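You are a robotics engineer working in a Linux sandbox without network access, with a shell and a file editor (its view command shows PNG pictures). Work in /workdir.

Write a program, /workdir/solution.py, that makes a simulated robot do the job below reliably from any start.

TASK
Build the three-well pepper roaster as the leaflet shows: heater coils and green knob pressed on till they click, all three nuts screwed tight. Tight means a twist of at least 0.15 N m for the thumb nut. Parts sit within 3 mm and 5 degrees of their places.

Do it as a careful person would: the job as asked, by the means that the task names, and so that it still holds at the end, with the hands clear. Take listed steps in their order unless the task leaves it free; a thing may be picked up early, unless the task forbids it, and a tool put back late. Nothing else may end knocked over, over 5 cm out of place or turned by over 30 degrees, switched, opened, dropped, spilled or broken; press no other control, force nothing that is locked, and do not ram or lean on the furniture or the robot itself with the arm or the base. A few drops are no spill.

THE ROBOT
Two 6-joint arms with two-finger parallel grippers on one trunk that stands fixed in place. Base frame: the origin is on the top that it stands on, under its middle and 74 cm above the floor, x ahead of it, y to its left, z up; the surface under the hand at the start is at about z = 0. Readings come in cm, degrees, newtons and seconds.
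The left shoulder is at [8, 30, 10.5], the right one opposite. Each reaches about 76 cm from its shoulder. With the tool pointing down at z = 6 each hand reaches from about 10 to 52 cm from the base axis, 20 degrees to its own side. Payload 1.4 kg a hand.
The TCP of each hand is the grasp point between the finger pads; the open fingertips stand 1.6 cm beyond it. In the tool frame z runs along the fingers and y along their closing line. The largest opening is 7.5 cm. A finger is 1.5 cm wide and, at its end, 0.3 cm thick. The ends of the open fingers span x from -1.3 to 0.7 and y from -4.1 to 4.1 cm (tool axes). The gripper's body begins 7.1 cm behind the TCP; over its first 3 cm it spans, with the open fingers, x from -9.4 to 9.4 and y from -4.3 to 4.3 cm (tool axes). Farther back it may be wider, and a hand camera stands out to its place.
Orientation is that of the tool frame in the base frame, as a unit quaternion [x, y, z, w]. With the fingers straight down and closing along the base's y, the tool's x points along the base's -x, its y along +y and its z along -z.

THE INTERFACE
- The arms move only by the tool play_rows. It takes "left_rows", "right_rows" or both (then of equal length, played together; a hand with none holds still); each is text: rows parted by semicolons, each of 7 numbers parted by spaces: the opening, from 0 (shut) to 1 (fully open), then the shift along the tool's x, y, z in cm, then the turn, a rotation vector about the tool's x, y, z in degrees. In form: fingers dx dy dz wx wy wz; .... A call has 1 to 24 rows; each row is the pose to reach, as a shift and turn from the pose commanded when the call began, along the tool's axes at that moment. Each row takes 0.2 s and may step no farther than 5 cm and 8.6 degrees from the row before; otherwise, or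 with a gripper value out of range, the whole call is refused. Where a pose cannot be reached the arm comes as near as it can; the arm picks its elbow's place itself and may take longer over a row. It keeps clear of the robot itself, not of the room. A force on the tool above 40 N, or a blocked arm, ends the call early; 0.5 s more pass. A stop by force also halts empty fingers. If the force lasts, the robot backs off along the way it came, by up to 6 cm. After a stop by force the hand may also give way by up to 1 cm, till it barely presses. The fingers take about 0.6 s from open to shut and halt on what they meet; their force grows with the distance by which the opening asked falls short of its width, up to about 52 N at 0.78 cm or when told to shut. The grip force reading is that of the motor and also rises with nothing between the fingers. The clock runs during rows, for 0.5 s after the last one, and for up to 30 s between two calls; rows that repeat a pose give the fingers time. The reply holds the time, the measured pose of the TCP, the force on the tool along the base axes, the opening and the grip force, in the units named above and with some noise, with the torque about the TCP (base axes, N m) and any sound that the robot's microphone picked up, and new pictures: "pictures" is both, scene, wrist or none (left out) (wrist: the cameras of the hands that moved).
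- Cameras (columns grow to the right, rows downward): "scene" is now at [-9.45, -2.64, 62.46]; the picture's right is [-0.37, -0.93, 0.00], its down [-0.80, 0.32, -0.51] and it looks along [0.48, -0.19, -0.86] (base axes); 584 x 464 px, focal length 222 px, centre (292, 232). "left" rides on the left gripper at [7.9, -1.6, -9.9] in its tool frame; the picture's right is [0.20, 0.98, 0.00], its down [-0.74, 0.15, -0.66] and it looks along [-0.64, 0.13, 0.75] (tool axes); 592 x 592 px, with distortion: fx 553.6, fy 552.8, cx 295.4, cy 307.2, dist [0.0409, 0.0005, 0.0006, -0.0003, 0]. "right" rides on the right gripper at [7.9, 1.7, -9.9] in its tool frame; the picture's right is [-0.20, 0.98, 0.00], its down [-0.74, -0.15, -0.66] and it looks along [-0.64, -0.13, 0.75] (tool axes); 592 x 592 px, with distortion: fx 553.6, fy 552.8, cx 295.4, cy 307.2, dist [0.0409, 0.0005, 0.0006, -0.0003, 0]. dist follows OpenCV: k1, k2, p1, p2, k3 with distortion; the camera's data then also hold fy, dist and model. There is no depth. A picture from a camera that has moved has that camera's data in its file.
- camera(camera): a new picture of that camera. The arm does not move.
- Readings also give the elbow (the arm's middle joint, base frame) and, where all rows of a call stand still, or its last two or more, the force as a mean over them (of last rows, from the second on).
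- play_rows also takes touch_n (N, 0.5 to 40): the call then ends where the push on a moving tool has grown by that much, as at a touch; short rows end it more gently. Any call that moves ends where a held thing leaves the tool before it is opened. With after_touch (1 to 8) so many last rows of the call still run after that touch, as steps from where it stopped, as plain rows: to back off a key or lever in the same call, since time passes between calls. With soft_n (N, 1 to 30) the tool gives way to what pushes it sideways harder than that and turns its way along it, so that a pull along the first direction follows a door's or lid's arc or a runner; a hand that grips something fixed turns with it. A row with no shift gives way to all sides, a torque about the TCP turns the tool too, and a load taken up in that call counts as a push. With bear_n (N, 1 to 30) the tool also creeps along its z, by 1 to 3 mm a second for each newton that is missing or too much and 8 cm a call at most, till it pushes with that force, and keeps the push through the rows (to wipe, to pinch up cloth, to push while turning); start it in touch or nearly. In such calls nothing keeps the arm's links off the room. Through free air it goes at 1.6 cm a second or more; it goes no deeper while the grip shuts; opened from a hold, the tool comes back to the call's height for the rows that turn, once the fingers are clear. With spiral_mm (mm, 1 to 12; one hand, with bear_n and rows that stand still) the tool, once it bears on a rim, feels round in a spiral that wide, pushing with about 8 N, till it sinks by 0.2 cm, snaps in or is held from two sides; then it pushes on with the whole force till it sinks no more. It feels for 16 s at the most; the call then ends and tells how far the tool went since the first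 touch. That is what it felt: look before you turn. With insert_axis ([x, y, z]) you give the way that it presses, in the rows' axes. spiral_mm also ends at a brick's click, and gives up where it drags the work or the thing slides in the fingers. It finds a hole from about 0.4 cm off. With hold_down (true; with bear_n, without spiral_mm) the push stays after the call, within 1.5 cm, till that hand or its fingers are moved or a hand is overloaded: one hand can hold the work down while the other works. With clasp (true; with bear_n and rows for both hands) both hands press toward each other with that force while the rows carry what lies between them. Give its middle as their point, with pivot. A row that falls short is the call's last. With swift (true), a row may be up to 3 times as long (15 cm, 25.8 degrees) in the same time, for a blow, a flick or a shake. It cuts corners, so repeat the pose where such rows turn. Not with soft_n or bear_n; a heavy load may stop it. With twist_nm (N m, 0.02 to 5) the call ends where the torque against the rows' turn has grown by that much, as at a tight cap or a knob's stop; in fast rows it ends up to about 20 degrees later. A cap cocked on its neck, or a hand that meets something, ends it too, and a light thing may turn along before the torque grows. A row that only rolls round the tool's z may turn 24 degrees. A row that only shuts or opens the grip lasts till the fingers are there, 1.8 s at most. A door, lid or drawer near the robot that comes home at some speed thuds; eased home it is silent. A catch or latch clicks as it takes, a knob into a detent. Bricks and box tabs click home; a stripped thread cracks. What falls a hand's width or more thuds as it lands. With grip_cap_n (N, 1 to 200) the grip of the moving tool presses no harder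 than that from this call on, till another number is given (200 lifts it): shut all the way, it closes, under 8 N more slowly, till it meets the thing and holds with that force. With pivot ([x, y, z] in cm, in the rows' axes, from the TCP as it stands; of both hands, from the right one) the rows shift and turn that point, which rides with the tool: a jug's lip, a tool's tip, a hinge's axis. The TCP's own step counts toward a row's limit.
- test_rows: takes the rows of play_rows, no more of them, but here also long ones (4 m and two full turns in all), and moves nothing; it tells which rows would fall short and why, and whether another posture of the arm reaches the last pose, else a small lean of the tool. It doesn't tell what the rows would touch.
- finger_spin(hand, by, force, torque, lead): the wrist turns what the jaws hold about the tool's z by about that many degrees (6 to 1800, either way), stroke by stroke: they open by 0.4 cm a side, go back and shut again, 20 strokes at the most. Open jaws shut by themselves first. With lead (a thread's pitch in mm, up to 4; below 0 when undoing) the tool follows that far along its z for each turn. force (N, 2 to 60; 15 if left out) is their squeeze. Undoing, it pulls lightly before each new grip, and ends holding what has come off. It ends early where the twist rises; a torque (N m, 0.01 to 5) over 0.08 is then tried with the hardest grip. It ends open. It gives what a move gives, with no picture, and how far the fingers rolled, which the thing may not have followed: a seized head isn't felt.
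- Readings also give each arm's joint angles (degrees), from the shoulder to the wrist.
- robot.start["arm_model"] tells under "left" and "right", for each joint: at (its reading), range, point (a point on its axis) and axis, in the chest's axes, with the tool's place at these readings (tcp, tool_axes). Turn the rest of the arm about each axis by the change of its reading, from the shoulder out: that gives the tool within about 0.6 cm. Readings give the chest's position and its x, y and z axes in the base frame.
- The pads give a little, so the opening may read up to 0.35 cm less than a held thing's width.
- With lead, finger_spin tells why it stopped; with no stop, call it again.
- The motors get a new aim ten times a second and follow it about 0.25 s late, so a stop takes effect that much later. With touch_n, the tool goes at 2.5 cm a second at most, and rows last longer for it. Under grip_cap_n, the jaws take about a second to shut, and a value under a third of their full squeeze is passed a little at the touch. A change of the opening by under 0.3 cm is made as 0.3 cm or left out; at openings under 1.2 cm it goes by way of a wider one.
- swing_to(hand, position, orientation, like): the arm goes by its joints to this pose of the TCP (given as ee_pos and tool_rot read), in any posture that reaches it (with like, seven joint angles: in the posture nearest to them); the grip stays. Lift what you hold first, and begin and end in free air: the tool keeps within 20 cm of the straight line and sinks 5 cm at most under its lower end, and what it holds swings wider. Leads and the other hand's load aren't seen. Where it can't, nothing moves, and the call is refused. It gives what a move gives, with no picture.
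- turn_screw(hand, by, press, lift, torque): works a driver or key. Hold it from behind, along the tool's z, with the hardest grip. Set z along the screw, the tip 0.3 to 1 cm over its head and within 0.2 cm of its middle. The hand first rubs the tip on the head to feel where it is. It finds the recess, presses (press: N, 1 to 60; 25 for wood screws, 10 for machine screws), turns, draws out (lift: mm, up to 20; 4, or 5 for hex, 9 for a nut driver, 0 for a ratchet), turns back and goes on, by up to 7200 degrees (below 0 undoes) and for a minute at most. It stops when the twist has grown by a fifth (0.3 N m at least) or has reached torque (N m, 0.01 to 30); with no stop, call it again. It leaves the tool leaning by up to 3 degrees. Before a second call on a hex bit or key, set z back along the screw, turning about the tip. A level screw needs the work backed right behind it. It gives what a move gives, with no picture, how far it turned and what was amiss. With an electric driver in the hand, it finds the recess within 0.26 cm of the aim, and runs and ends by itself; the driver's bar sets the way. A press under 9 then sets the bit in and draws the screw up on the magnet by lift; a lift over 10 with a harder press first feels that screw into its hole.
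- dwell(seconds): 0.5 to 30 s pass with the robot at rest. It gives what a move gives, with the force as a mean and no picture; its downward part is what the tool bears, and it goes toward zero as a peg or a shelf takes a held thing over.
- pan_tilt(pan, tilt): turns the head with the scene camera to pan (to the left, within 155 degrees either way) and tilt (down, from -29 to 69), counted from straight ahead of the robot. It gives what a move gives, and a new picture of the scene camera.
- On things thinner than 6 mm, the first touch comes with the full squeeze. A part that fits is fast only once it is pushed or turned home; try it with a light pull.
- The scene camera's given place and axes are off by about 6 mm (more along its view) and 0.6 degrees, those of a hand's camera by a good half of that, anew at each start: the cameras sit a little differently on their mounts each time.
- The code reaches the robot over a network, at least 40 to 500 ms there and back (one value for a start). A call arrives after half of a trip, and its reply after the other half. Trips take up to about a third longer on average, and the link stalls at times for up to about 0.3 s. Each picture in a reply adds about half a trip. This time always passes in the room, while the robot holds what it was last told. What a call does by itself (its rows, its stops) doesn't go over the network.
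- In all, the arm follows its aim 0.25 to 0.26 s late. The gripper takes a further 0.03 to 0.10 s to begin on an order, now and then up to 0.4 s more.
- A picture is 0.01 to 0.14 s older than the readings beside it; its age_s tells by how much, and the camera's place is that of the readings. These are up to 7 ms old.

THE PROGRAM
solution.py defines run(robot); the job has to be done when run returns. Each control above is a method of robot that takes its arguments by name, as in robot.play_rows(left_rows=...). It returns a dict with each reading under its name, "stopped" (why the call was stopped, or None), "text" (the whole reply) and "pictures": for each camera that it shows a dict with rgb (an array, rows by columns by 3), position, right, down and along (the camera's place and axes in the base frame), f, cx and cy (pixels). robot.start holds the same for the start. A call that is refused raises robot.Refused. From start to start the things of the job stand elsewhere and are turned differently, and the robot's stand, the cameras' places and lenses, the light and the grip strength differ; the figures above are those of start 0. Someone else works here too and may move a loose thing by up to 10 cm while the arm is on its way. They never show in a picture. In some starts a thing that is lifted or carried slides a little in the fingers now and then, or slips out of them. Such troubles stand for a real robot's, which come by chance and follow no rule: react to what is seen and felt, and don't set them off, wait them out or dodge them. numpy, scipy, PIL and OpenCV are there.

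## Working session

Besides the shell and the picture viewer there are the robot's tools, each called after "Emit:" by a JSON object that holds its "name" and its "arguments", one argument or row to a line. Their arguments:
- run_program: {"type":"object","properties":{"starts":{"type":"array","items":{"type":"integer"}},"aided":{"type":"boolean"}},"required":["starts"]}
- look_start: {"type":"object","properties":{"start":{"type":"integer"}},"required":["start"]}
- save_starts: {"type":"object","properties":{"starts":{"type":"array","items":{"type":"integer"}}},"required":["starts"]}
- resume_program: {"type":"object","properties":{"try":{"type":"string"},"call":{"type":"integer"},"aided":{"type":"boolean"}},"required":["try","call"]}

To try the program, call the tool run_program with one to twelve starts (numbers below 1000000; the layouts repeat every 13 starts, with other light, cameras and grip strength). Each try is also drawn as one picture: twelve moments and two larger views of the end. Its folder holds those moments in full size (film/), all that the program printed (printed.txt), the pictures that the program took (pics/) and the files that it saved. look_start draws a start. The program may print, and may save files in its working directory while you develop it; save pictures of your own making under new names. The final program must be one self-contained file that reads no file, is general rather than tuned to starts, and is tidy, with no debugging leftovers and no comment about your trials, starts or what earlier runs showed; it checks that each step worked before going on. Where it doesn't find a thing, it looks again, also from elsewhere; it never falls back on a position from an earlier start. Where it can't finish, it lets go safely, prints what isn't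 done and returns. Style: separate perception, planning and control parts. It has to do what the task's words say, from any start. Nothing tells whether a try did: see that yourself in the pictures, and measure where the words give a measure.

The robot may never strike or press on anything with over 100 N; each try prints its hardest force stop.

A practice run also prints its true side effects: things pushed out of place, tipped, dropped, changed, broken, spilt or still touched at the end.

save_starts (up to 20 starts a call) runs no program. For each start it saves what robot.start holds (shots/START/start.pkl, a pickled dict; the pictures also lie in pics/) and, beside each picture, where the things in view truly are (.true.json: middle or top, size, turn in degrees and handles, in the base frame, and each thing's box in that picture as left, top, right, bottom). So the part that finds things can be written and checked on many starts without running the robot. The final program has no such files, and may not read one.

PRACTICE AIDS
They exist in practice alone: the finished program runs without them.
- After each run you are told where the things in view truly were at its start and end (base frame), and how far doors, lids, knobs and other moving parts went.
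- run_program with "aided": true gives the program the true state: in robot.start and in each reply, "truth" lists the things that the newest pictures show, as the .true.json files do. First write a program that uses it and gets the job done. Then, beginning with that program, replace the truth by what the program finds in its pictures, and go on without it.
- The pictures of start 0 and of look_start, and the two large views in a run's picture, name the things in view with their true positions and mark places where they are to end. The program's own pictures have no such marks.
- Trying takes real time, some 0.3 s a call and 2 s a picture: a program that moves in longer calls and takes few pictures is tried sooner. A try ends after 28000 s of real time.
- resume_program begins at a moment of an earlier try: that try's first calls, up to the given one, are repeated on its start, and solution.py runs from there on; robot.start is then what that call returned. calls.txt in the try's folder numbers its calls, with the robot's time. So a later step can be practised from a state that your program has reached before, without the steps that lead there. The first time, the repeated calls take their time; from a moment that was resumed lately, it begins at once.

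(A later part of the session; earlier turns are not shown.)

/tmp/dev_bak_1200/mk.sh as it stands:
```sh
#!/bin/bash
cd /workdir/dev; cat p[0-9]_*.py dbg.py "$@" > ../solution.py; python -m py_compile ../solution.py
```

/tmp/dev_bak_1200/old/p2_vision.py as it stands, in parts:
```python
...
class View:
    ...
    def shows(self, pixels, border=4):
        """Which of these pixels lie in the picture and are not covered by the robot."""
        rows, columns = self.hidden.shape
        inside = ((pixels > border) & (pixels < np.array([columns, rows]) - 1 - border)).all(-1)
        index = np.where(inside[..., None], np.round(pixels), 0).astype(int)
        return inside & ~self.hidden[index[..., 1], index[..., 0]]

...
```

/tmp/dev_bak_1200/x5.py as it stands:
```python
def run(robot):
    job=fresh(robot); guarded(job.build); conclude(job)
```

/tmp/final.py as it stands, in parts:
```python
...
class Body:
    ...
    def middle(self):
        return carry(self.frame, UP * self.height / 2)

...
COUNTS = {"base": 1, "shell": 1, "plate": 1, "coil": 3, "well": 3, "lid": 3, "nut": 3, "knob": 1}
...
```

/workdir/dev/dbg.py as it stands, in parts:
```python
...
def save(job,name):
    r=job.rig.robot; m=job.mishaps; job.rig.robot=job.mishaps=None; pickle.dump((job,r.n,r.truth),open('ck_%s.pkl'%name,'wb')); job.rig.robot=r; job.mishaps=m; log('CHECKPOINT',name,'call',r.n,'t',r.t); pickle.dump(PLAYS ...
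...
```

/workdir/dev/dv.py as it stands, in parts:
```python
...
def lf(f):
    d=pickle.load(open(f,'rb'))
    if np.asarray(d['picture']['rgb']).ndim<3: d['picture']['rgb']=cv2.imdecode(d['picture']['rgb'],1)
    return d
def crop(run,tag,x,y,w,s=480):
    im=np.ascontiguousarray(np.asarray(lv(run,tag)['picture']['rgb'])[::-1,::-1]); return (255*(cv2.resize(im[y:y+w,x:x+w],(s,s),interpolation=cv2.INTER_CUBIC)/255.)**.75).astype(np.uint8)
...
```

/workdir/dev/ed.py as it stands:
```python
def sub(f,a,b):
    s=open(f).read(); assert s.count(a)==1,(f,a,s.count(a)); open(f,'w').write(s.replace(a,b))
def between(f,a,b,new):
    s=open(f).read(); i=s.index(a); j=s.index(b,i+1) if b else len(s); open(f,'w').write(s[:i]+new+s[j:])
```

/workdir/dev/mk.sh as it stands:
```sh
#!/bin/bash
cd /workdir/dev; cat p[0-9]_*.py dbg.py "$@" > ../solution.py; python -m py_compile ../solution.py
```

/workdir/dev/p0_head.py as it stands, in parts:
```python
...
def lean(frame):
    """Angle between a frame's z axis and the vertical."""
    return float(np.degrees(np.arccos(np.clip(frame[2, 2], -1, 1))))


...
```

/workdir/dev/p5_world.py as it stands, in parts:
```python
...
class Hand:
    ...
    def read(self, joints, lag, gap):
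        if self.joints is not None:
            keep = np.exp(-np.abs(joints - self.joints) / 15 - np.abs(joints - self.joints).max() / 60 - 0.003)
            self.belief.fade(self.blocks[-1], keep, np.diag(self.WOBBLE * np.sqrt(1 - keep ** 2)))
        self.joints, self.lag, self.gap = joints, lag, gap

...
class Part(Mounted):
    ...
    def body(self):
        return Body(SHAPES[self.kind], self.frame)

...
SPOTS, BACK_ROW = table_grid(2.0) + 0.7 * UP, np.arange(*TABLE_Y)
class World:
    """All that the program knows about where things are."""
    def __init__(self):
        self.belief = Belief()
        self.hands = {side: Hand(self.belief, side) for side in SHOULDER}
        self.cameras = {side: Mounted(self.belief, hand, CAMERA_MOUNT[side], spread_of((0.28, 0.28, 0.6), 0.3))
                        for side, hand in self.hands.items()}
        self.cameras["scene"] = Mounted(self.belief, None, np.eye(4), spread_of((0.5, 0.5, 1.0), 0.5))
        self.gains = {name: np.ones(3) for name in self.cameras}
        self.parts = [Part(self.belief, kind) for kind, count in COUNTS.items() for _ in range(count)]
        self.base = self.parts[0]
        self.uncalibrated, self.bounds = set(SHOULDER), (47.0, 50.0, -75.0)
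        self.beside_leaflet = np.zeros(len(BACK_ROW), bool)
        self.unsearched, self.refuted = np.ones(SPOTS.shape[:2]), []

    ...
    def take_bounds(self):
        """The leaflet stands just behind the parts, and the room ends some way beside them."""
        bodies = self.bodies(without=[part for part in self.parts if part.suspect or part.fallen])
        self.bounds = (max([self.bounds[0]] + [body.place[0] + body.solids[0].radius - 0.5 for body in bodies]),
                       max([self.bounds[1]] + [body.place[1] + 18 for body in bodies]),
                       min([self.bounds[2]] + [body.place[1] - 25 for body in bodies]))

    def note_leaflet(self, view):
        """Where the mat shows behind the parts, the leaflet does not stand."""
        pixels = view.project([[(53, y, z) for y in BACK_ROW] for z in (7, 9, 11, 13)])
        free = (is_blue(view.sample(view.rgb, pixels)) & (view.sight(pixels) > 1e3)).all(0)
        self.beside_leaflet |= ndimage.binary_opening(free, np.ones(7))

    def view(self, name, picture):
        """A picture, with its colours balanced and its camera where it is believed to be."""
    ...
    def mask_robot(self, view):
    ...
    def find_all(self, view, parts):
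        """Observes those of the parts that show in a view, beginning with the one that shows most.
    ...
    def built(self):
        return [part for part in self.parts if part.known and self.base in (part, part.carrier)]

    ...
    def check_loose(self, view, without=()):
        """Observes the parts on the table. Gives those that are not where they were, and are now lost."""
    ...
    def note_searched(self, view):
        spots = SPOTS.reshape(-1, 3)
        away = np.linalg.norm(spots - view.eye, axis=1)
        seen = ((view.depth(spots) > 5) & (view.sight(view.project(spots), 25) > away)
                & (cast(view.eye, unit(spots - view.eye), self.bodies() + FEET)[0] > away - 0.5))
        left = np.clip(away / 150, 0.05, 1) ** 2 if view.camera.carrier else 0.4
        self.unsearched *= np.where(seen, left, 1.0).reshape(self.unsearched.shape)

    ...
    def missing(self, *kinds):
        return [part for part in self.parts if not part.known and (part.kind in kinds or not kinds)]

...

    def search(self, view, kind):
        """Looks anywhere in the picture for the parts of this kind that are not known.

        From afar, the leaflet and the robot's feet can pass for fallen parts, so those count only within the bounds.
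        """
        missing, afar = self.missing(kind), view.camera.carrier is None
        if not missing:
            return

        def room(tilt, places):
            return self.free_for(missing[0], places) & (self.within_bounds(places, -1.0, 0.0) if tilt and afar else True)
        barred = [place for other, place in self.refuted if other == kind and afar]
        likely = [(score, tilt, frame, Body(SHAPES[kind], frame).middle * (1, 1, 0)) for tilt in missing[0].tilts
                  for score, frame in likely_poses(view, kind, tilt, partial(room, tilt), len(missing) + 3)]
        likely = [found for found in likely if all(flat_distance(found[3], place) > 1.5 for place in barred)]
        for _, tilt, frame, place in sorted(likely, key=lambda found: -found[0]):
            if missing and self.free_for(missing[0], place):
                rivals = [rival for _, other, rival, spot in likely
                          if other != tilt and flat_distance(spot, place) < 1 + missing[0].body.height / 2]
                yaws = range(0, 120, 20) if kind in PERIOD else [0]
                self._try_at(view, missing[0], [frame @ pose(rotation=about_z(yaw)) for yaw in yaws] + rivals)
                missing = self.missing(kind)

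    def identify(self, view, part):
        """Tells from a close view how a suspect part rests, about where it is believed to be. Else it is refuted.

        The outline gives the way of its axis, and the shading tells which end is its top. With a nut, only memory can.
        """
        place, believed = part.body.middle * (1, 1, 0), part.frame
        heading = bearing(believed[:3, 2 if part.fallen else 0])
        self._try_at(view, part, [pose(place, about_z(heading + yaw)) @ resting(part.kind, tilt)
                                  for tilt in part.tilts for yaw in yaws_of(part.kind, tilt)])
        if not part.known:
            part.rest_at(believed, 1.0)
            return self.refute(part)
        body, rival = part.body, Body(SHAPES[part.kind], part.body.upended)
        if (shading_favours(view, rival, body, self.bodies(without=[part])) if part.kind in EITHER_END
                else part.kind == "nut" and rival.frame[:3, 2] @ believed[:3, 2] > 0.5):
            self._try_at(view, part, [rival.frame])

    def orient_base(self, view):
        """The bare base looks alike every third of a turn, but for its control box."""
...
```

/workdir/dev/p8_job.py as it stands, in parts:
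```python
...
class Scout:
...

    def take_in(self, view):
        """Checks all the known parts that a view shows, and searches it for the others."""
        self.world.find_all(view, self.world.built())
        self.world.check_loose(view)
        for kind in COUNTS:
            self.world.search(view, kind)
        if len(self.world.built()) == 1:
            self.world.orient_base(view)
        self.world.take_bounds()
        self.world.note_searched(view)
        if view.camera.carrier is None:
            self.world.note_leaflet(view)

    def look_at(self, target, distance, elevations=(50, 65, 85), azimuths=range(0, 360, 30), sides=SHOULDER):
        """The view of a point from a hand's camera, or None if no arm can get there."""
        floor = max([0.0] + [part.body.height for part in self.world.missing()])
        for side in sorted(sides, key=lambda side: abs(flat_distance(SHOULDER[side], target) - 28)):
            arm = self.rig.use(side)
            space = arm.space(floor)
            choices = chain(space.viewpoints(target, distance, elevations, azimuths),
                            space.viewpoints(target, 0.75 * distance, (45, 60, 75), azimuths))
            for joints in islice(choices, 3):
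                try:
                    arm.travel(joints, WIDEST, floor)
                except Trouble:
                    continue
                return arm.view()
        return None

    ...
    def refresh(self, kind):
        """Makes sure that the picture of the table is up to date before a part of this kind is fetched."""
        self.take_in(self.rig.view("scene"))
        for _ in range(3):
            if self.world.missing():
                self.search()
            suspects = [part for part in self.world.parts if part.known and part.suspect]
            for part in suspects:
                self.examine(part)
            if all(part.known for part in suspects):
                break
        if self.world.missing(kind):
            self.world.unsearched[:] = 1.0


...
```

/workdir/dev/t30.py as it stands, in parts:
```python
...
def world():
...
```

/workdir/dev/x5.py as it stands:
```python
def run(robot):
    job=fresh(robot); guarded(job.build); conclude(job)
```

View /tmp/m1.png

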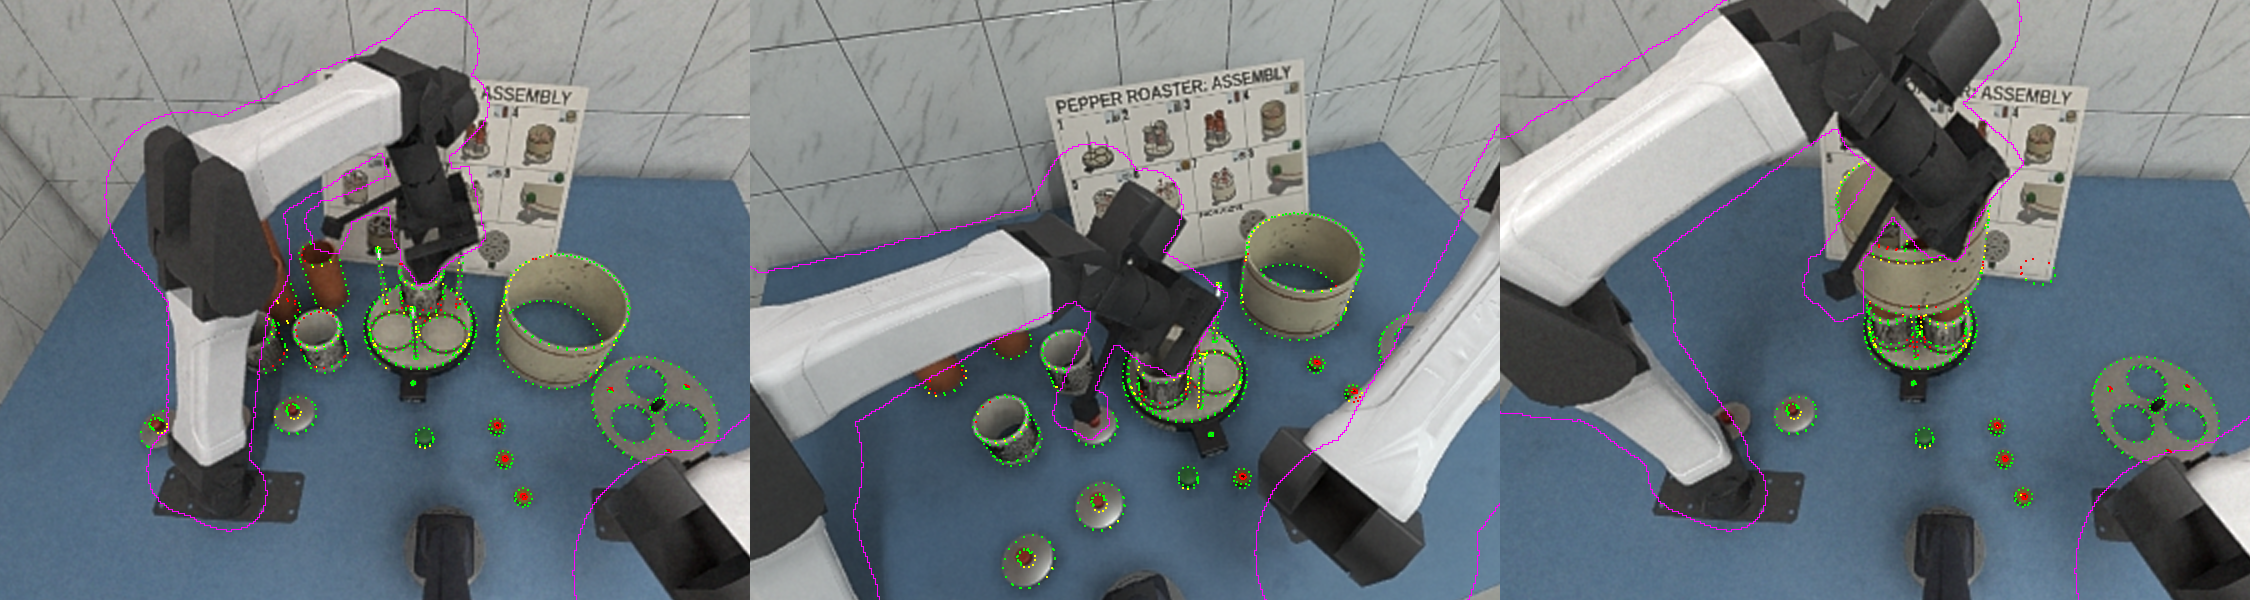

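```bash
cd /workdir/dev; python - <<'E'
from ed import *
between('p8_job.py','''    def take_in(self, view):''','''    def look_at(self''','''    def check(self, view):
        """Checks all the known parts that a view shows."""
        self.world.find_all(view, self.world.built())
        self.world.check_loose(view)
        if view.camera.carrier is None:
            self.world.note_leaflet(view)

    def take_in(self, view):
        """Checks a view, and searches it for the parts that are not known."""
        self.check(view)
        for kind in COUNTS:
            self.world.search(view, kind)
        if len(self.world.built()) == 1:
            self.world.orient_base(view)
        self.world.take_bounds()
        self.world.note_searched(view)

''')
sub('p8_job.py','''        self.take_in(self.rig.view("scene"))
        for _ in range(3):''','''        self.check(self.rig.view("scene"))
        for _ in range(3):''')
sub('p8_job.py','''                break
        if self.world.missing(kind):''','''                break
        self.world.take_bounds()
        if self.world.missing(kind):''')
E
python unused.py
cat > t34.py <<'E'
from dv import *
import re
src=open('/workdir/dev/bak/final1/p5_world.py').read()
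old=src[src.index('    def search(self'):src.index('    def identify')]
ns=dict(globals()); exec('class O:\n'+old,ns); old_search=ns['O'].search
fs=sorted(f for r in ('030','031','032','033','034','035','037') for f in glob.glob(f'/workdir/runs/{r}_*/v*_scene.pkl'))
half=int(sys.argv[1]); res=[]; t0=time.time()
for f in fs[half::2]:
    if time.time()-t0>480: break
    try: d=lf(f)
    except Exception: continue
    W=d['world']
    kinds={p.kind for p in W.missing() if getattr(p,'suspect',False)}
    if not kinds or not d['truth']: continue
    ts=d['truth']['things'] if isinstance(d['truth'],dict) else d['truth']
    W.refuted=[]; W.vacated=[]; W.__dict__.setdefault('beside_leaflet',np.zeros(len(BACK_ROW),bool))
    for kind in kinds:
        out=[]
        for fn in (old_search,World.search):
            W2=copy.deepcopy(W); v=W2.view('scene',d['picture']); W2.mask_robot(v); W2.find_all(v,W2.built())
            p=W2.missing(kind)[0]; fn(W2,v,kind)
            out.append((p.body.middle[:2].round(1).tolist(),round(lean(p.frame))) if p.known else None)
        print(f[14:-10],kind,*out,'' if out[0]==out[1] else '  DIFF',flush=True)
E
(timeout 540 python t34.py 0 > /tmp/a1.txt 2>&1 &) ; timeout 540 python t34.py 1 > /tmp/a2.txt 2>&1; sleep 10; cat /tmp/a1.txt /tmp/a2.txt | wc -l; cat /tmp/a1.txt /tmp/a2.txt | grep -E "DIFF|Error|Trace" | sort | head -50
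```

```text
def run
undefined []
long lines 0 130
90
030_start0/v041 well None ([53.2, -18.8], 180)   DIFF
030_start0/v097 knob ([19.1, -14.2], 90) ([19.3, -14.3], 0)   DIFF
030_start0/v100 knob ([19.1, -14.2], 90) ([19.3, -14.3], 0)   DIFF
030_start0/v137 knob ([18.9, -14.5], 90) ([19.3, -14.2], 0)   DIFF
030_start0/v139 knob ([19.1, -14.3], 90) ([19.2, -14.3], 0)   DIFF
030_start0/v142 knob ([19.1, -14.3], 90) ([19.3, -14.4], 0)   DIFF
030_start11/v052 knob ([13.2, 3.7], 90) ([13.3, 3.7], 0)   DIFF
030_start11/v055 knob ([13.3, 3.7], 90) ([13.3, 3.7], 0)   DIFF
030_start11/v058 knob ([13.3, 3.7], 90) ([13.3, 3.7], 0)   DIFF
030_start11/v072 knob ([13.3, 3.7], 90) ([13.4, 3.7], 0)   DIFF
030_start11/v075 knob ([13.3, 3.7], 90) ([13.4, 3.7], 0)   DIFF
030_start11/v078 knob ([13.3, 3.7], 90) ([13.4, 3.7], 0)   DIFF
030_start11/v091 knob ([13.3, 3.7], 90) ([13.4, 3.7], 0)   DIFF
030_start11/v094 knob ([13.3, 3.7], 90) ([13.4, 3.7], 0)   DIFF
030_start11/v097 knob ([13.3, 3.7], 90) ([13.4, 3.7], 0)   DIFF
030_start2/v036 knob ([18.3, -3.2], 90) ([18.3, -3.2], 0)   DIFF
030_start2/v058 knob ([18.4, -3.0], 90) ([18.4, -3.0], 0)   DIFF
030_start2/v060 knob ([18.4, -3.0], 90) ([18.5, -3.0], 0)   DIFF
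030_start2/v063 knob ([18.4, -3.0], 90) ([18.5, -3.0], 0)   DIFF
030_start4/v061 lid ([56.2, -1.5], 180) None   DIFF
030_start4/v066 lid ([56.1, -1.4], 180) None   DIFF
030_start4/v069 lid ([20.4, -50.4], 138) ([19.7, -49.3], 180)   DIFF
030_start7/v127 knob ([25.2, 5.9], 90) ([25.3, 6.0], 0)   DIFF
030_start8/v113 coil ([23.5, 39.6], 180) ([23.2, 39.2], 0)   DIFF
032_start4/v031 nut ([10.7, -13.8], 90) ([10.9, -14.1], 0)   DIFF
032_start4/v106 nut ([9.2, -11.5], 90) ([9.4, -11.8], 0)   DIFF
```

```bash
cd /workdir/dev; for s in 27 35 43; do echo "== $s"; f=/workdir/runs/037_start$s/log.txt; n=$(grep -n "do not get round" $f | head -1 | cut -d: -f1); awk -v n=$n 'NR>=n-30 && NR<=n' $f | grep -E "pick|ease|recover|round|stopped" | cut -c1-190; done; for s in 30 43; do echo "== $s"; f=/workdir/runs/037_start$s/log.txt; n=$(grep -n "left the tool" $f | tail -2 | head -1 | cut -d: -f1); awk -v n=$n 'NR>=n-14 && NR<=n+1' $f | grep -E "sweep|left the|recover" | cut -c1-170; done
```

```text
== 27
[780 t=2273] pick lid [19.08 10.76] right pitch 14 yaw 73 roll 0 merit 2.8 2.3
    [783] ease right miss 0.49 [ 0.16 -0.3   0.11 -1.11  0.19 -0.11] F [1.3 3.2 0.4]
    [784] ease right miss 0.19 [-0.06 -0.43  0.34  0.11 -0.02 -0.13] F [ 0.1  0.5 -1. ]
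    [786] ease right miss 0.54 [ 0.05 -1.18 -0.14 -0.1   0.16  0.05] F [-0.2 -0.4  0.8]
  [787 t=2299] recover [(3.77, [19.1, 10.6, 4.4])]
the fingers do not get round the lid
== 35
    [881] ease right miss 0.15 [ 0.21  0.04 -0.34  0.08  0.11  0.2 ] F [ 2.3 -1.1  0.5]
[885 t=2334] pick lid [20.08 12.3 ] right pitch 21 yaw 71 roll 0 merit 2.8 2.2
    [888] ease right miss 0.41 [ 0.33 -0.45  0.16 -0.73  0.08  0.1 ] F [-0.1  0.2 -1.6]
    [889] ease right miss 0.16 [-0.09 -0.5   0.29 -0.38 -0.04  0.08] F [ 0.1  0.1 -0.2]
    [891] ease right miss 0.51 [-0.13 -1.07 -0.07 -0.17 -0.1  -0.06] F [-0.8 -1.6 -0.1]
  [892 t=2359] recover [(3.76, [20.0, 12.0, 4.3])]
the fingers do not get round the lid
== 43
[272 t=850] pick shell [ 40.24 -21.14] left pitch 42 yaw -84 roll 0 merit 2.4 1.1
    [277] ease left miss 0.94 [ 0.1   2.14 -0.74  1.08  0.1  -0.04] F [-1.   0.3 -1.2]
    [278] ease left miss 0.23 [ 0.09 -0.61  0.35 -0.27  0.05  0.08] F [-2.2  2.9 -4.1]
    [279] ease left miss 0.45 [-0.03 -0.51 -0.68  0.27  0.03  0.12] F [ 1.9 -4.1  0.9]
    [280] ease left miss 0.28 [-0.02 -0.57  0.06 -0.17 -0.14 -0.01] F [-2.6  4.  -1.6]
    [282] ease left miss 0.46 [ 0.07 -0.83 -0.18  0.1   0.04 -0.04] F [-1.9  3.7 -1.4]
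    [283] ease left miss 0.55 [ 0.02 -0.78 -0.51  0.04  0.19  0.  ] F [-2.8  4.7 -2.4]
    [284] ease left miss 0.20 [-0.06 -0.4  -0.02  0.09 -0.13 -0.17] F [-0.8  1.4 -1. ]
    [287] ease left miss 0.69 [ 0.06  1.06  0.39  0.06 -0.16 -0.09] F [-3.6  5.1 -2.6]
    [289] ease left miss 0.49 [-0.07  0.94  0.04  0.09 -0.04  0.03] F [ 0.3 -1.4  0.1]
    [290] ease left miss 0.59 [-0.02  0.88  0.42 -0.07  0.1   0.09] F [ 0.2 -0.9 -1.2]
  [290 t=917] recover [(2.65, [31.4, -21.6, 9.3])]
the fingers do not get round the shell
== 30
    [419] sweep twist 0.09 gap 2.12
    [420] sweep twist 0.04 gap 2.12
    [424] sweep twist 0.08 gap 2.12
    [425] sweep twist 0.09 gap 2.12
    [429] sweep twist 0.06 gap 2.12
    [430] sweep twist 0.08 gap 2.12
    [435] sweep twist 0.04 gap 2.12
  [436 t=1294] stopped in row 11 (left hand): the held thing left the tool; the commanded pose is now the measured one
  [436 t=1294] recover [(0.04, [35.5, 0.7, 17.3])]
== 43
    [503] sweep twist 0.10 gap 2.12
    [504] sweep twist 0.10 gap 2.15
    [509] sweep twist 0.11 gap 2.14
    [510] sweep twist 0.06 gap 2.15
    [516] sweep twist 0.08 gap 2.16
    [517] sweep twist 0.07 gap 2.18
    [522] sweep twist 0.08 gap 2.17
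    [523] sweep twist 0.11 gap 2.20
    [528] sweep twist 0.08 gap 2.16
  [529 t=1657] stopped in row 16 (left hand): the held thing left the tool; the commanded pose is now the measured one
  [529 t=1657] recover [(0.0, [35.0, -0.6, 17.2])]
```

```bash
cd /workdir/runs; python - <<'E'
import glob,os
from PIL import Image, ImageDraw
rows=[]
for s in (49,53):
    names=sorted((os.path.basename(f) for f in glob.glob(f'038_start{s}/pics/*.png')),key=lambda n:int(n.split('_')[0]))
    print(s,[n for n in names if 'scene' in n])
    W=150; sel=[n for n in names if 'scene' in n]
    im=Image.new('RGB',(W*10,W*((len(sel)+9)//10)))
    for i,n in enumerate(sel):
        p=Image.open(f'038_start{s}/pics/'+n).convert('RGB').crop((90,60,430,400)).resize((W,W)); ImageDraw.Draw(p).text((2,2),n,fill=(255,0,0)); im.paste(p,(W*(i%10),W*(i//10)))
    rows.append(im)
im=Image.new('RGB',(1500,sum(r.height for r in rows)+10)); y=0
for r in rows: im.paste(r,(0,y)); y+=r.height+10
im.save('/tmp/m1.png')
E
```

```text
49 ['000_scene.png', '007_scene.png', '011_scene.png', '022_scene.png', '075_scene.png', '121_scene.png', '155_scene.png', '171_scene.png', '216_scene.png', '252_scene.png', '287_scene.png', '307_scene.png', '338_scene.png', '367_scene.png', '527_scene.png', '661_scene.png', '804_scene.png', '830_scene.png', '853_scene.png', '874_scene.png']
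53 ['000_scene.png', '007_scene.png', '011_scene.png', '021_scene.png', '075_scene.png', '115_scene.png', '153_scene.png', '173_scene.png', '211_scene.png', '245_scene.png', '278_scene.png', '298_scene.png', '329_scene.png', '358_scene.png', '505_scene.png', '647_scene.png', '807_scene.png', '818_scene.png', '821_scene.png', '825_scene.png', '828_scene.png', '866_scene.png', '875_scene.png', '905_scene.png', '927_scene.png']
```

```bash
cd /workdir/dev; ./mk.sh x5.py && echo built
```

```text
built
```

Emit:
{"name": "run_program", "arguments": {
  "starts": [45,53,49,25,43,40],
  "aided": false
}}

```text
start 45: the program ran to its end; ended at 2276 s after 868 calls; force stops 0; side effects: none; picture: runs/039_start45/film.png
truly, at the start (base frame, cm): roaster base middle [28.4, -15.0, 7.8], turned -90.0 degrees; clay well middle [44.9, -8.7, 5.6], turned -100.0 degrees; clay well middle [45.9, 9.3, 5.6], turned -124.0 degrees; clay well middle [42.7, 20.1, 5.6], turned -107.0 degrees; roaster shell middle [40.6, -38.1, 5.6], turned -89.0 degrees; roaster top plate middle [21.3, -54.7, 1.4], turned -63.0 degrees; well lid middle [26.7, -0.2, 1.6], turned -97.0 degrees; well lid middle [15.1, 1.8, 1.6], turned -95.0 degrees; well lid middle [11.2, 11.7, 1.6], turned -104.0 degrees; heater coil middle [36.3, 1.0, 3.7], turned -89.0 degrees; heater coil middle [27.9, 11.0, 3.7], turned -92.0 degrees; heater coil middle [28.2, 26.4, 3.7], turned -98.0 degrees; thumb nut middle [12.6, -17.2, 0.7], turned -68.0 degrees; thumb nut middle [26.2, -35.2, 0.7], turned -125.0 degrees; green knob middle [15.0, -10.3, 0.9], turned -108.0 degrees; leaflet middle [62.2, -26.7, 13.3], turned -92.0 degrees
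truly, at the end (base frame, cm): roaster base middle [28.4, -15.0, 7.8], turned -90.0 degrees; clay well middle [28.3, -19.0, 8.8], turned -114.0 degrees; clay well middle [28.3, -11.0, 8.8], turned -159.0 degrees; roaster shell middle [30.5, -15.1, 8.0], turned -30.0 degrees; roaster top plate middle [30.5, -15.0, 15.0], turned 150.0 degrees; well lid middle [28.2, -10.9, 15.3], turned -84.0 degrees; well lid middle [35.1, -15.0, 15.3], turned -142.0 degrees; well lid middle [28.2, -19.0, 15.3], turned -163.0 degrees; heater coil middle [28.2, -19.0, 6.9], turned -135.0 degrees; heater coil middle [35.1, -15.0, 6.9], turned 8.0 degrees; heater coil middle [28.2, -11.0, 6.9], turned -154.0 degrees; thumb nut middle [34.0, -21.1, 14.7], turned -87.0 degrees; thumb nut middle [34.0, -9.0, 14.7], turned -82.0 degrees; thumb nut middle [23.5, -15.0, 14.7], turned 27.0 degrees; green knob middle [19.0, -15.0, 3.1], turned -50.0 degrees
The roaster is built. Clicks heard: 4. Nuts tightened with: 0.33 N m, 0.37 N m, 0.34 N m.
end call 868 t=2276 cpu=164

start 53: the program ran to its end; ended at 2450 s after 877 calls; force stops 0; side effects: none; picture: runs/039_start53/film.png
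truly, at the start (base frame, cm): roaster base middle [28.4, -15.0, 7.8], turned -90.0 degrees; clay well middle [42.5, 1.4, 5.6], turned -103.0 degrees; clay well middle [43.6, 11.3, 5.6], turned -101.0 degrees; clay well middle [38.6, 20.8, 5.6], turned -77.0 degrees; roaster shell middle [38.5, -40.3, 5.6], turned -109.0 degrees; roaster top plate middle [18.6, -54.0, 1.4], turned -68.0 degrees; well lid middle [14.7, 1.0, 1.6], turned -125.0 degrees; well lid middle [19.0, 11.0, 1.6], turned -99.0 degrees; well lid middle [10.8, 11.4, 1.6], turned -91.0 degrees; heater coil middle [28.4, 2.2, 3.7], turned -82.0 degrees; heater coil middle [31.4, 12.1, 3.7], turned -91.0 degrees; heater coil middle [29.2, 23.5, 3.7], turned -90.0 degrees; thumb nut middle [12.8, -16.1, 0.7], turned -78.0 degrees; thumb nut middle [13.9, -28.8, 0.7], turned -118.0 degrees; thumb nut middle [22.3, -33.5, 0.7], turned -109.0 degrees; green knob middle [13.5, -8.2, 0.9], turned -83.0 degrees
truly, at the end (base frame, cm): roaster base middle [28.4, -15.0, 7.8], turned -90.0 degrees; clay well middle [28.3, -19.0, 8.8], turned -146.0 degrees; clay well middle [28.2, -11.1, 8.8], turned -121.0 degrees; roaster shell middle [30.5, -15.1, 8.0], turned -50.0 degrees; roaster top plate middle [30.5, -15.0, 15.0], turned 149.0 degrees; well lid middle [28.2, -19.0, 15.3], turned -176.0 degrees; well lid middle [28.2, -11.1, 15.3], turned -129.0 degrees; well lid middle [35.2, -15.0, 15.3], turned -156.0 degrees; heater coil middle [28.2, -19.0, 6.9], turned 85.0 degrees; heater coil middle [35.1, -15.0, 6.9], turned -51.0 degrees; heater coil middle [28.2, -11.0, 6.9], turned 176.0 degrees; thumb nut middle [23.5, -15.0, 14.7], turned -72.0 degrees; thumb nut middle [34.0, -9.0, 14.7],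 turned 60.0 degrees; thumb nut middle [34.0, -21.1, 14.7], turned -74.0 degrees; green knob middle [19.0, -15.0, 3.1], turned -19.0 degrees
The roaster is built. Clicks heard: 4. Nuts tightened with: 0.62 N m, 0.25 N m, 0.45 N m.
end call 877 t=2450 cpu=166

start 49: the program ran to its end; ended at 2427 s after 839 calls; force stops 0; side effects: none; picture: runs/039_start49/film.png
truly, at the start (base frame, cm): roaster base middle [28.5, -14.0, 7.8], turned -90.0 degrees; clay well middle [47.5, -9.8, 5.6], turned -103.0 degrees; clay well middle [43.1, 8.2, 5.6], turned -93.0 degrees; clay well middle [45.9, 18.4, 5.6], turned -81.0 degrees; roaster shell middle [38.8, -37.6, 5.6], turned -82.0 degrees; roaster top plate middle [21.7, -54.4, 1.4], turned -61.0 degrees; well lid middle [9.5, -8.7, 1.6], turned -65.0 degrees; well lid middle [19.3, 3.0, 1.6], turned -64.0 degrees; well lid middle [15.4, 23.8, 1.6], turned -96.0 degrees; heater coil middle [29.7, 1.4, 3.7], turned -81.0 degrees; heater coil middle [33.1, 11.0, 3.7], turned -98.0 degrees; heater coil middle [33.2, 24.1, 3.7], turned -109.0 degrees; thumb nut middle [24.7, -32.3, 0.7], turned -84.0 degrees; thumb nut middle [16.3, -28.9, 0.7], turned -72.0 degrees; thumb nut middle [22.9, -27.8, 0.7], turned -69.0 degrees; green knob middle [18.0, -6.0, 0.9], turned -98.0 degrees
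truly, at the end (base frame, cm): roaster base middle [28.5, -14.0, 7.8], turned -90.0 degrees; clay well middle [35.3, -14.0, 8.8], turned -106.0 degrees; clay well middle [28.4, -18.0, 8.8], turned -92.0 degrees; clay well middle [28.3, -10.1, 8.8], turned -124.0 degrees; roaster shell middle [30.7, -14.0, 8.0], turned -32.0 degrees; roaster top plate middle [30.7, -14.0, 15.0], turned 150.0 degrees; well lid middle [28.3, -10.0, 15.3], turned -97.0 degrees; well lid middle [28.4, -18.0, 15.3], turned -103.0 degrees; well lid middle [35.2, -13.9, 15.3], turned 158.0 degrees; heater coil middle [28.3, -18.0, 6.9], turned -121.0 degrees; heater coil middle [28.3, -10.1, 6.9], turned -160.0 degrees; heater coil middle [35.2, -14.0, 6.9], turned -164.0 degrees; thumb nut middle [34.1, -20.1, 14.7], turned -43.0 degrees; thumb nut middle [34.1, -8.0, 14.7], turned 123.0 degrees; thumb nut middle [23.6, -14.1, 14.7], turned -17.0 degrees; green knob middle [19.1, -14.1, 3.1], turned -37.0 degrees
The roaster is built. Clicks heard: 4. Nuts tightened with: 0.39 N m, 0.44 N m, 0.29 N m.
end call 839 t=2426 cpu=160

start 25: the program ran to its end; ended at 2480 s after 908 calls; force stops 0; side effects: none; picture: runs/039_start25/film.png
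truly, at the start (base frame, cm): roaster base middle [28.4, -25.0, 7.8], turned -90.0 degrees; clay well middle [46.3, -17.1, 5.6], turned -115.0 degrees; clay well middle [45.0, -2.5, 5.6], turned -71.0 degrees; clay well middle [38.4, 14.3, 5.6], turned -68.0 degrees; roaster shell middle [41.4, -48.1, 5.6], turned -61.0 degrees; roaster top plate middle [16.7, -61.7, 1.4], turned -76.0 degrees; well lid middle [9.5, -16.8, 1.6], turned -95.0 degrees; well lid middle [18.8, -2.0, 1.6], turned -111.0 degrees; well lid middle [8.7, 10.8, 1.6], turned -123.0 degrees; heater coil middle [32.7, -6.9, 3.7], turned -91.0 degrees; heater coil middle [30.2, 3.2, 3.7], turned -90.0 degrees; heater coil middle [29.2, 14.4, 3.7], turned -90.0 degrees; thumb nut middle [21.9, -37.1, 0.7], turned -118.0 degrees; green knob middle [16.6, -13.7, 0.9], turned -70.0 degrees; leaflet middle [65.9, -27.4, 13.3], turned -90.0 degrees
truly, at the end (base frame, cm): roaster base middle [28.4, -25.0, 7.8], turned -90.0 degrees; roaster shell middle [30.5, -25.0, 8.0], turned -7.0 degrees; roaster top plate middle [30.5, -25.1, 15.0], turned 150.0 degrees; well lid middle [28.1, -29.0, 15.3], turned -75.0 degrees; well lid middle [28.2, -21.1, 15.3], turned -158.0 degrees; well lid middle [35.1, -25.0, 15.3], turned 143.0 degrees; thumb nut middle [34.1, -31.1, 14.7], turned -109.0 degrees; thumb nut middle [34.0, -18.9, 14.7], turned -87.0 degrees; thumb nut middle [23.5, -25.1, 14.7], turned 5.0 degrees; green knob middle [19.0, -25.1, 3.1], turned -16.0 degrees
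Setback: something beside the coil has been moved.
Setback: the right arm was stopped in row 5 (right hand): the held thing left the tool; the commanded pose is now the measured one.
Setback: the right arm is too short.
Setback: the right arm cannot set the lid down.
The roaster is built. Clicks heard: 4. Nuts tightened with: 0.30 N m, 0.50 N m, 0.51 N m.
end call 908 t=2480 cpu=190

start 43: the program ran to its end; ended at 2596 s after 866 calls; force stops 0; side effects: none; picture: runs/039_start43/film.png
truly, at the start (base frame, cm): roaster base middle [30.0, 5.5, 7.8], turned -88.0 degrees; clay well middle [40.5, 22.3, 5.6], turned -86.0 degrees; clay well middle [38.0, 32.6, 5.6], turned -94.0 degrees; clay well middle [39.9, 43.9, 5.6], turned -70.0 degrees; roaster shell middle [40.6, -20.7, 5.6], turned -71.0 degrees; roaster top plate middle [27.5, -36.8, 1.4], turned -72.0 degrees; well lid middle [6.5, 12.6, 1.6], turned -66.0 degrees; well lid middle [20.4, 32.9, 1.6], turned -109.0 degrees; well lid middle [13.6, 41.5, 1.6], turned -91.0 degrees; heater coil middle [30.9, 21.1, 3.7], turned -97.0 degrees; heater coil middle [29.4, 30.8, 3.7], turned -92.0 degrees; thumb nut middle [13.5, 3.3, 0.7], turned -85.0 degrees; thumb nut middle [14.2, -3.5, 0.7], turned -116.0 degrees; thumb nut middle [12.1, -16.0, 0.7], turned -117.0 degrees; green knob middle [14.7, 14.5, 0.9], turned -103.0 degrees; leaflet middle [63.1, 15.9, 13.3], turned -85.0 degrees
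truly, at the end (base frame, cm): roaster base middle [30.0, 5.5, 7.8], turned -88.0 degrees; roaster shell middle [32.1, 5.5, 8.0], turned -33.0 degrees; roaster top plate middle [32.2, 5.6, 15.0], turned 32.0 degrees; well lid middle [36.8, 5.8, 15.3], turned -42.0 degrees; well lid middle [30.0, 1.5, 15.3], turned 151.0 degrees; well lid middle [29.7, 9.5, 15.3], turned -136.0 degrees; thumb nut middle [25.1, 5.3, 14.7], turned -92.0 degrees; thumb nut middle [35.4, 11.8, 14.7], turned -89.0 degrees; thumb nut middle [35.9, -0.3, 14.7], turned -119.0 degrees; green knob middle [20.6, 5.1, 3.1], turned -134.0 degrees
  survey t=138 missing ['lid'] 
The roaster is built. Clicks heard: 4. Nuts tightened with: 0.33 N m, 0.39 N m, 0.38 N m.
end call 866 t=2595 cpu=163

start 40: the program ran to its end; ended at 2324 s after 847 calls; force stops 0; side effects: none; picture: runs/039_start40/film.png
truly, at the start (base frame, cm): roaster base middle [28.4, -15.0, 7.8], turned -90.0 degrees; clay well middle [42.5, 1.4, 5.6], turned -103.0 degrees; clay well middle [43.6, 11.3, 5.6], turned -101.0 degrees; clay well middle [38.6, 20.8, 5.6], turned -77.0 degrees; roaster shell middle [38.5, -40.3, 5.6], turned -109.0 degrees; roaster top plate middle [18.6, -54.0, 1.4], turned -68.0 degrees; well lid middle [14.7, 1.0, 1.6], turned -125.0 degrees; well lid middle [19.0, 11.0, 1.6], turned -99.0 degrees; well lid middle [10.8, 11.4, 1.6], turned -91.0 degrees; heater coil middle [28.4, 2.2, 3.7], turned -82.0 degrees; heater coil middle [31.4, 12.1, 3.7], turned -91.0 degrees; heater coil middle [29.2, 23.5, 3.7], turned -90.0 degrees; thumb nut middle [12.8, -16.1, 0.7], turned -78.0 degrees; thumb nut middle [13.9, -28.8, 0.7], turned -118.0 degrees; thumb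 nut middle [22.3, -33.5, 0.7], turned -109.0 degrees; green knob middle [13.5, -8.2, 0.9], turned -83.0 degrees
truly, at the end (base frame, cm): roaster base middle [28.4, -15.0, 7.8], turned -90.0 degrees; clay well middle [35.2, -14.9, 8.8], turned -108.0 degrees; clay well middle [28.3, -19.0, 8.8], turned -146.0 degrees; clay well middle [28.1, -11.0, 8.8], turned -120.0 degrees; roaster shell middle [30.5, -14.9, 8.0], turned -68.0 degrees; roaster top plate middle [30.5, -15.0, 15.0], turned 150.0 degrees; well lid middle [35.1, -15.0, 15.3], turned -177.0 degrees; well lid middle [28.2, -18.9, 15.3], turned -143.0 degrees; well lid middle [28.2, -11.0, 15.3], turned -143.0 degrees; heater coil middle [28.2, -19.0, 6.9], turned -137.0 degrees; heater coil middle [28.2, -11.0, 6.9], turned -147.0 degrees; heater coil middle [35.1, -15.0, 6.9], turned -136.0 degrees; thumb nut middle [23.5, -15.0, 14.7], turned -163.0 degrees; thumb nut middle [34.0, -8.9, 14.7], turned 175.0 degrees; thumb nut middle [34.0, -21.1, 14.7], turned -72.0 degrees; green knob middle [19.0, -15.0, 3.1], turned -17.0 degrees
Setback: the fingers do not get round the coil.
The roaster is built. Clicks heard: 4. Nuts tightened with: 0.36 N m, 0.54 N m, 0.42 N m.
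end call 847 t=2324 cpu=174
```

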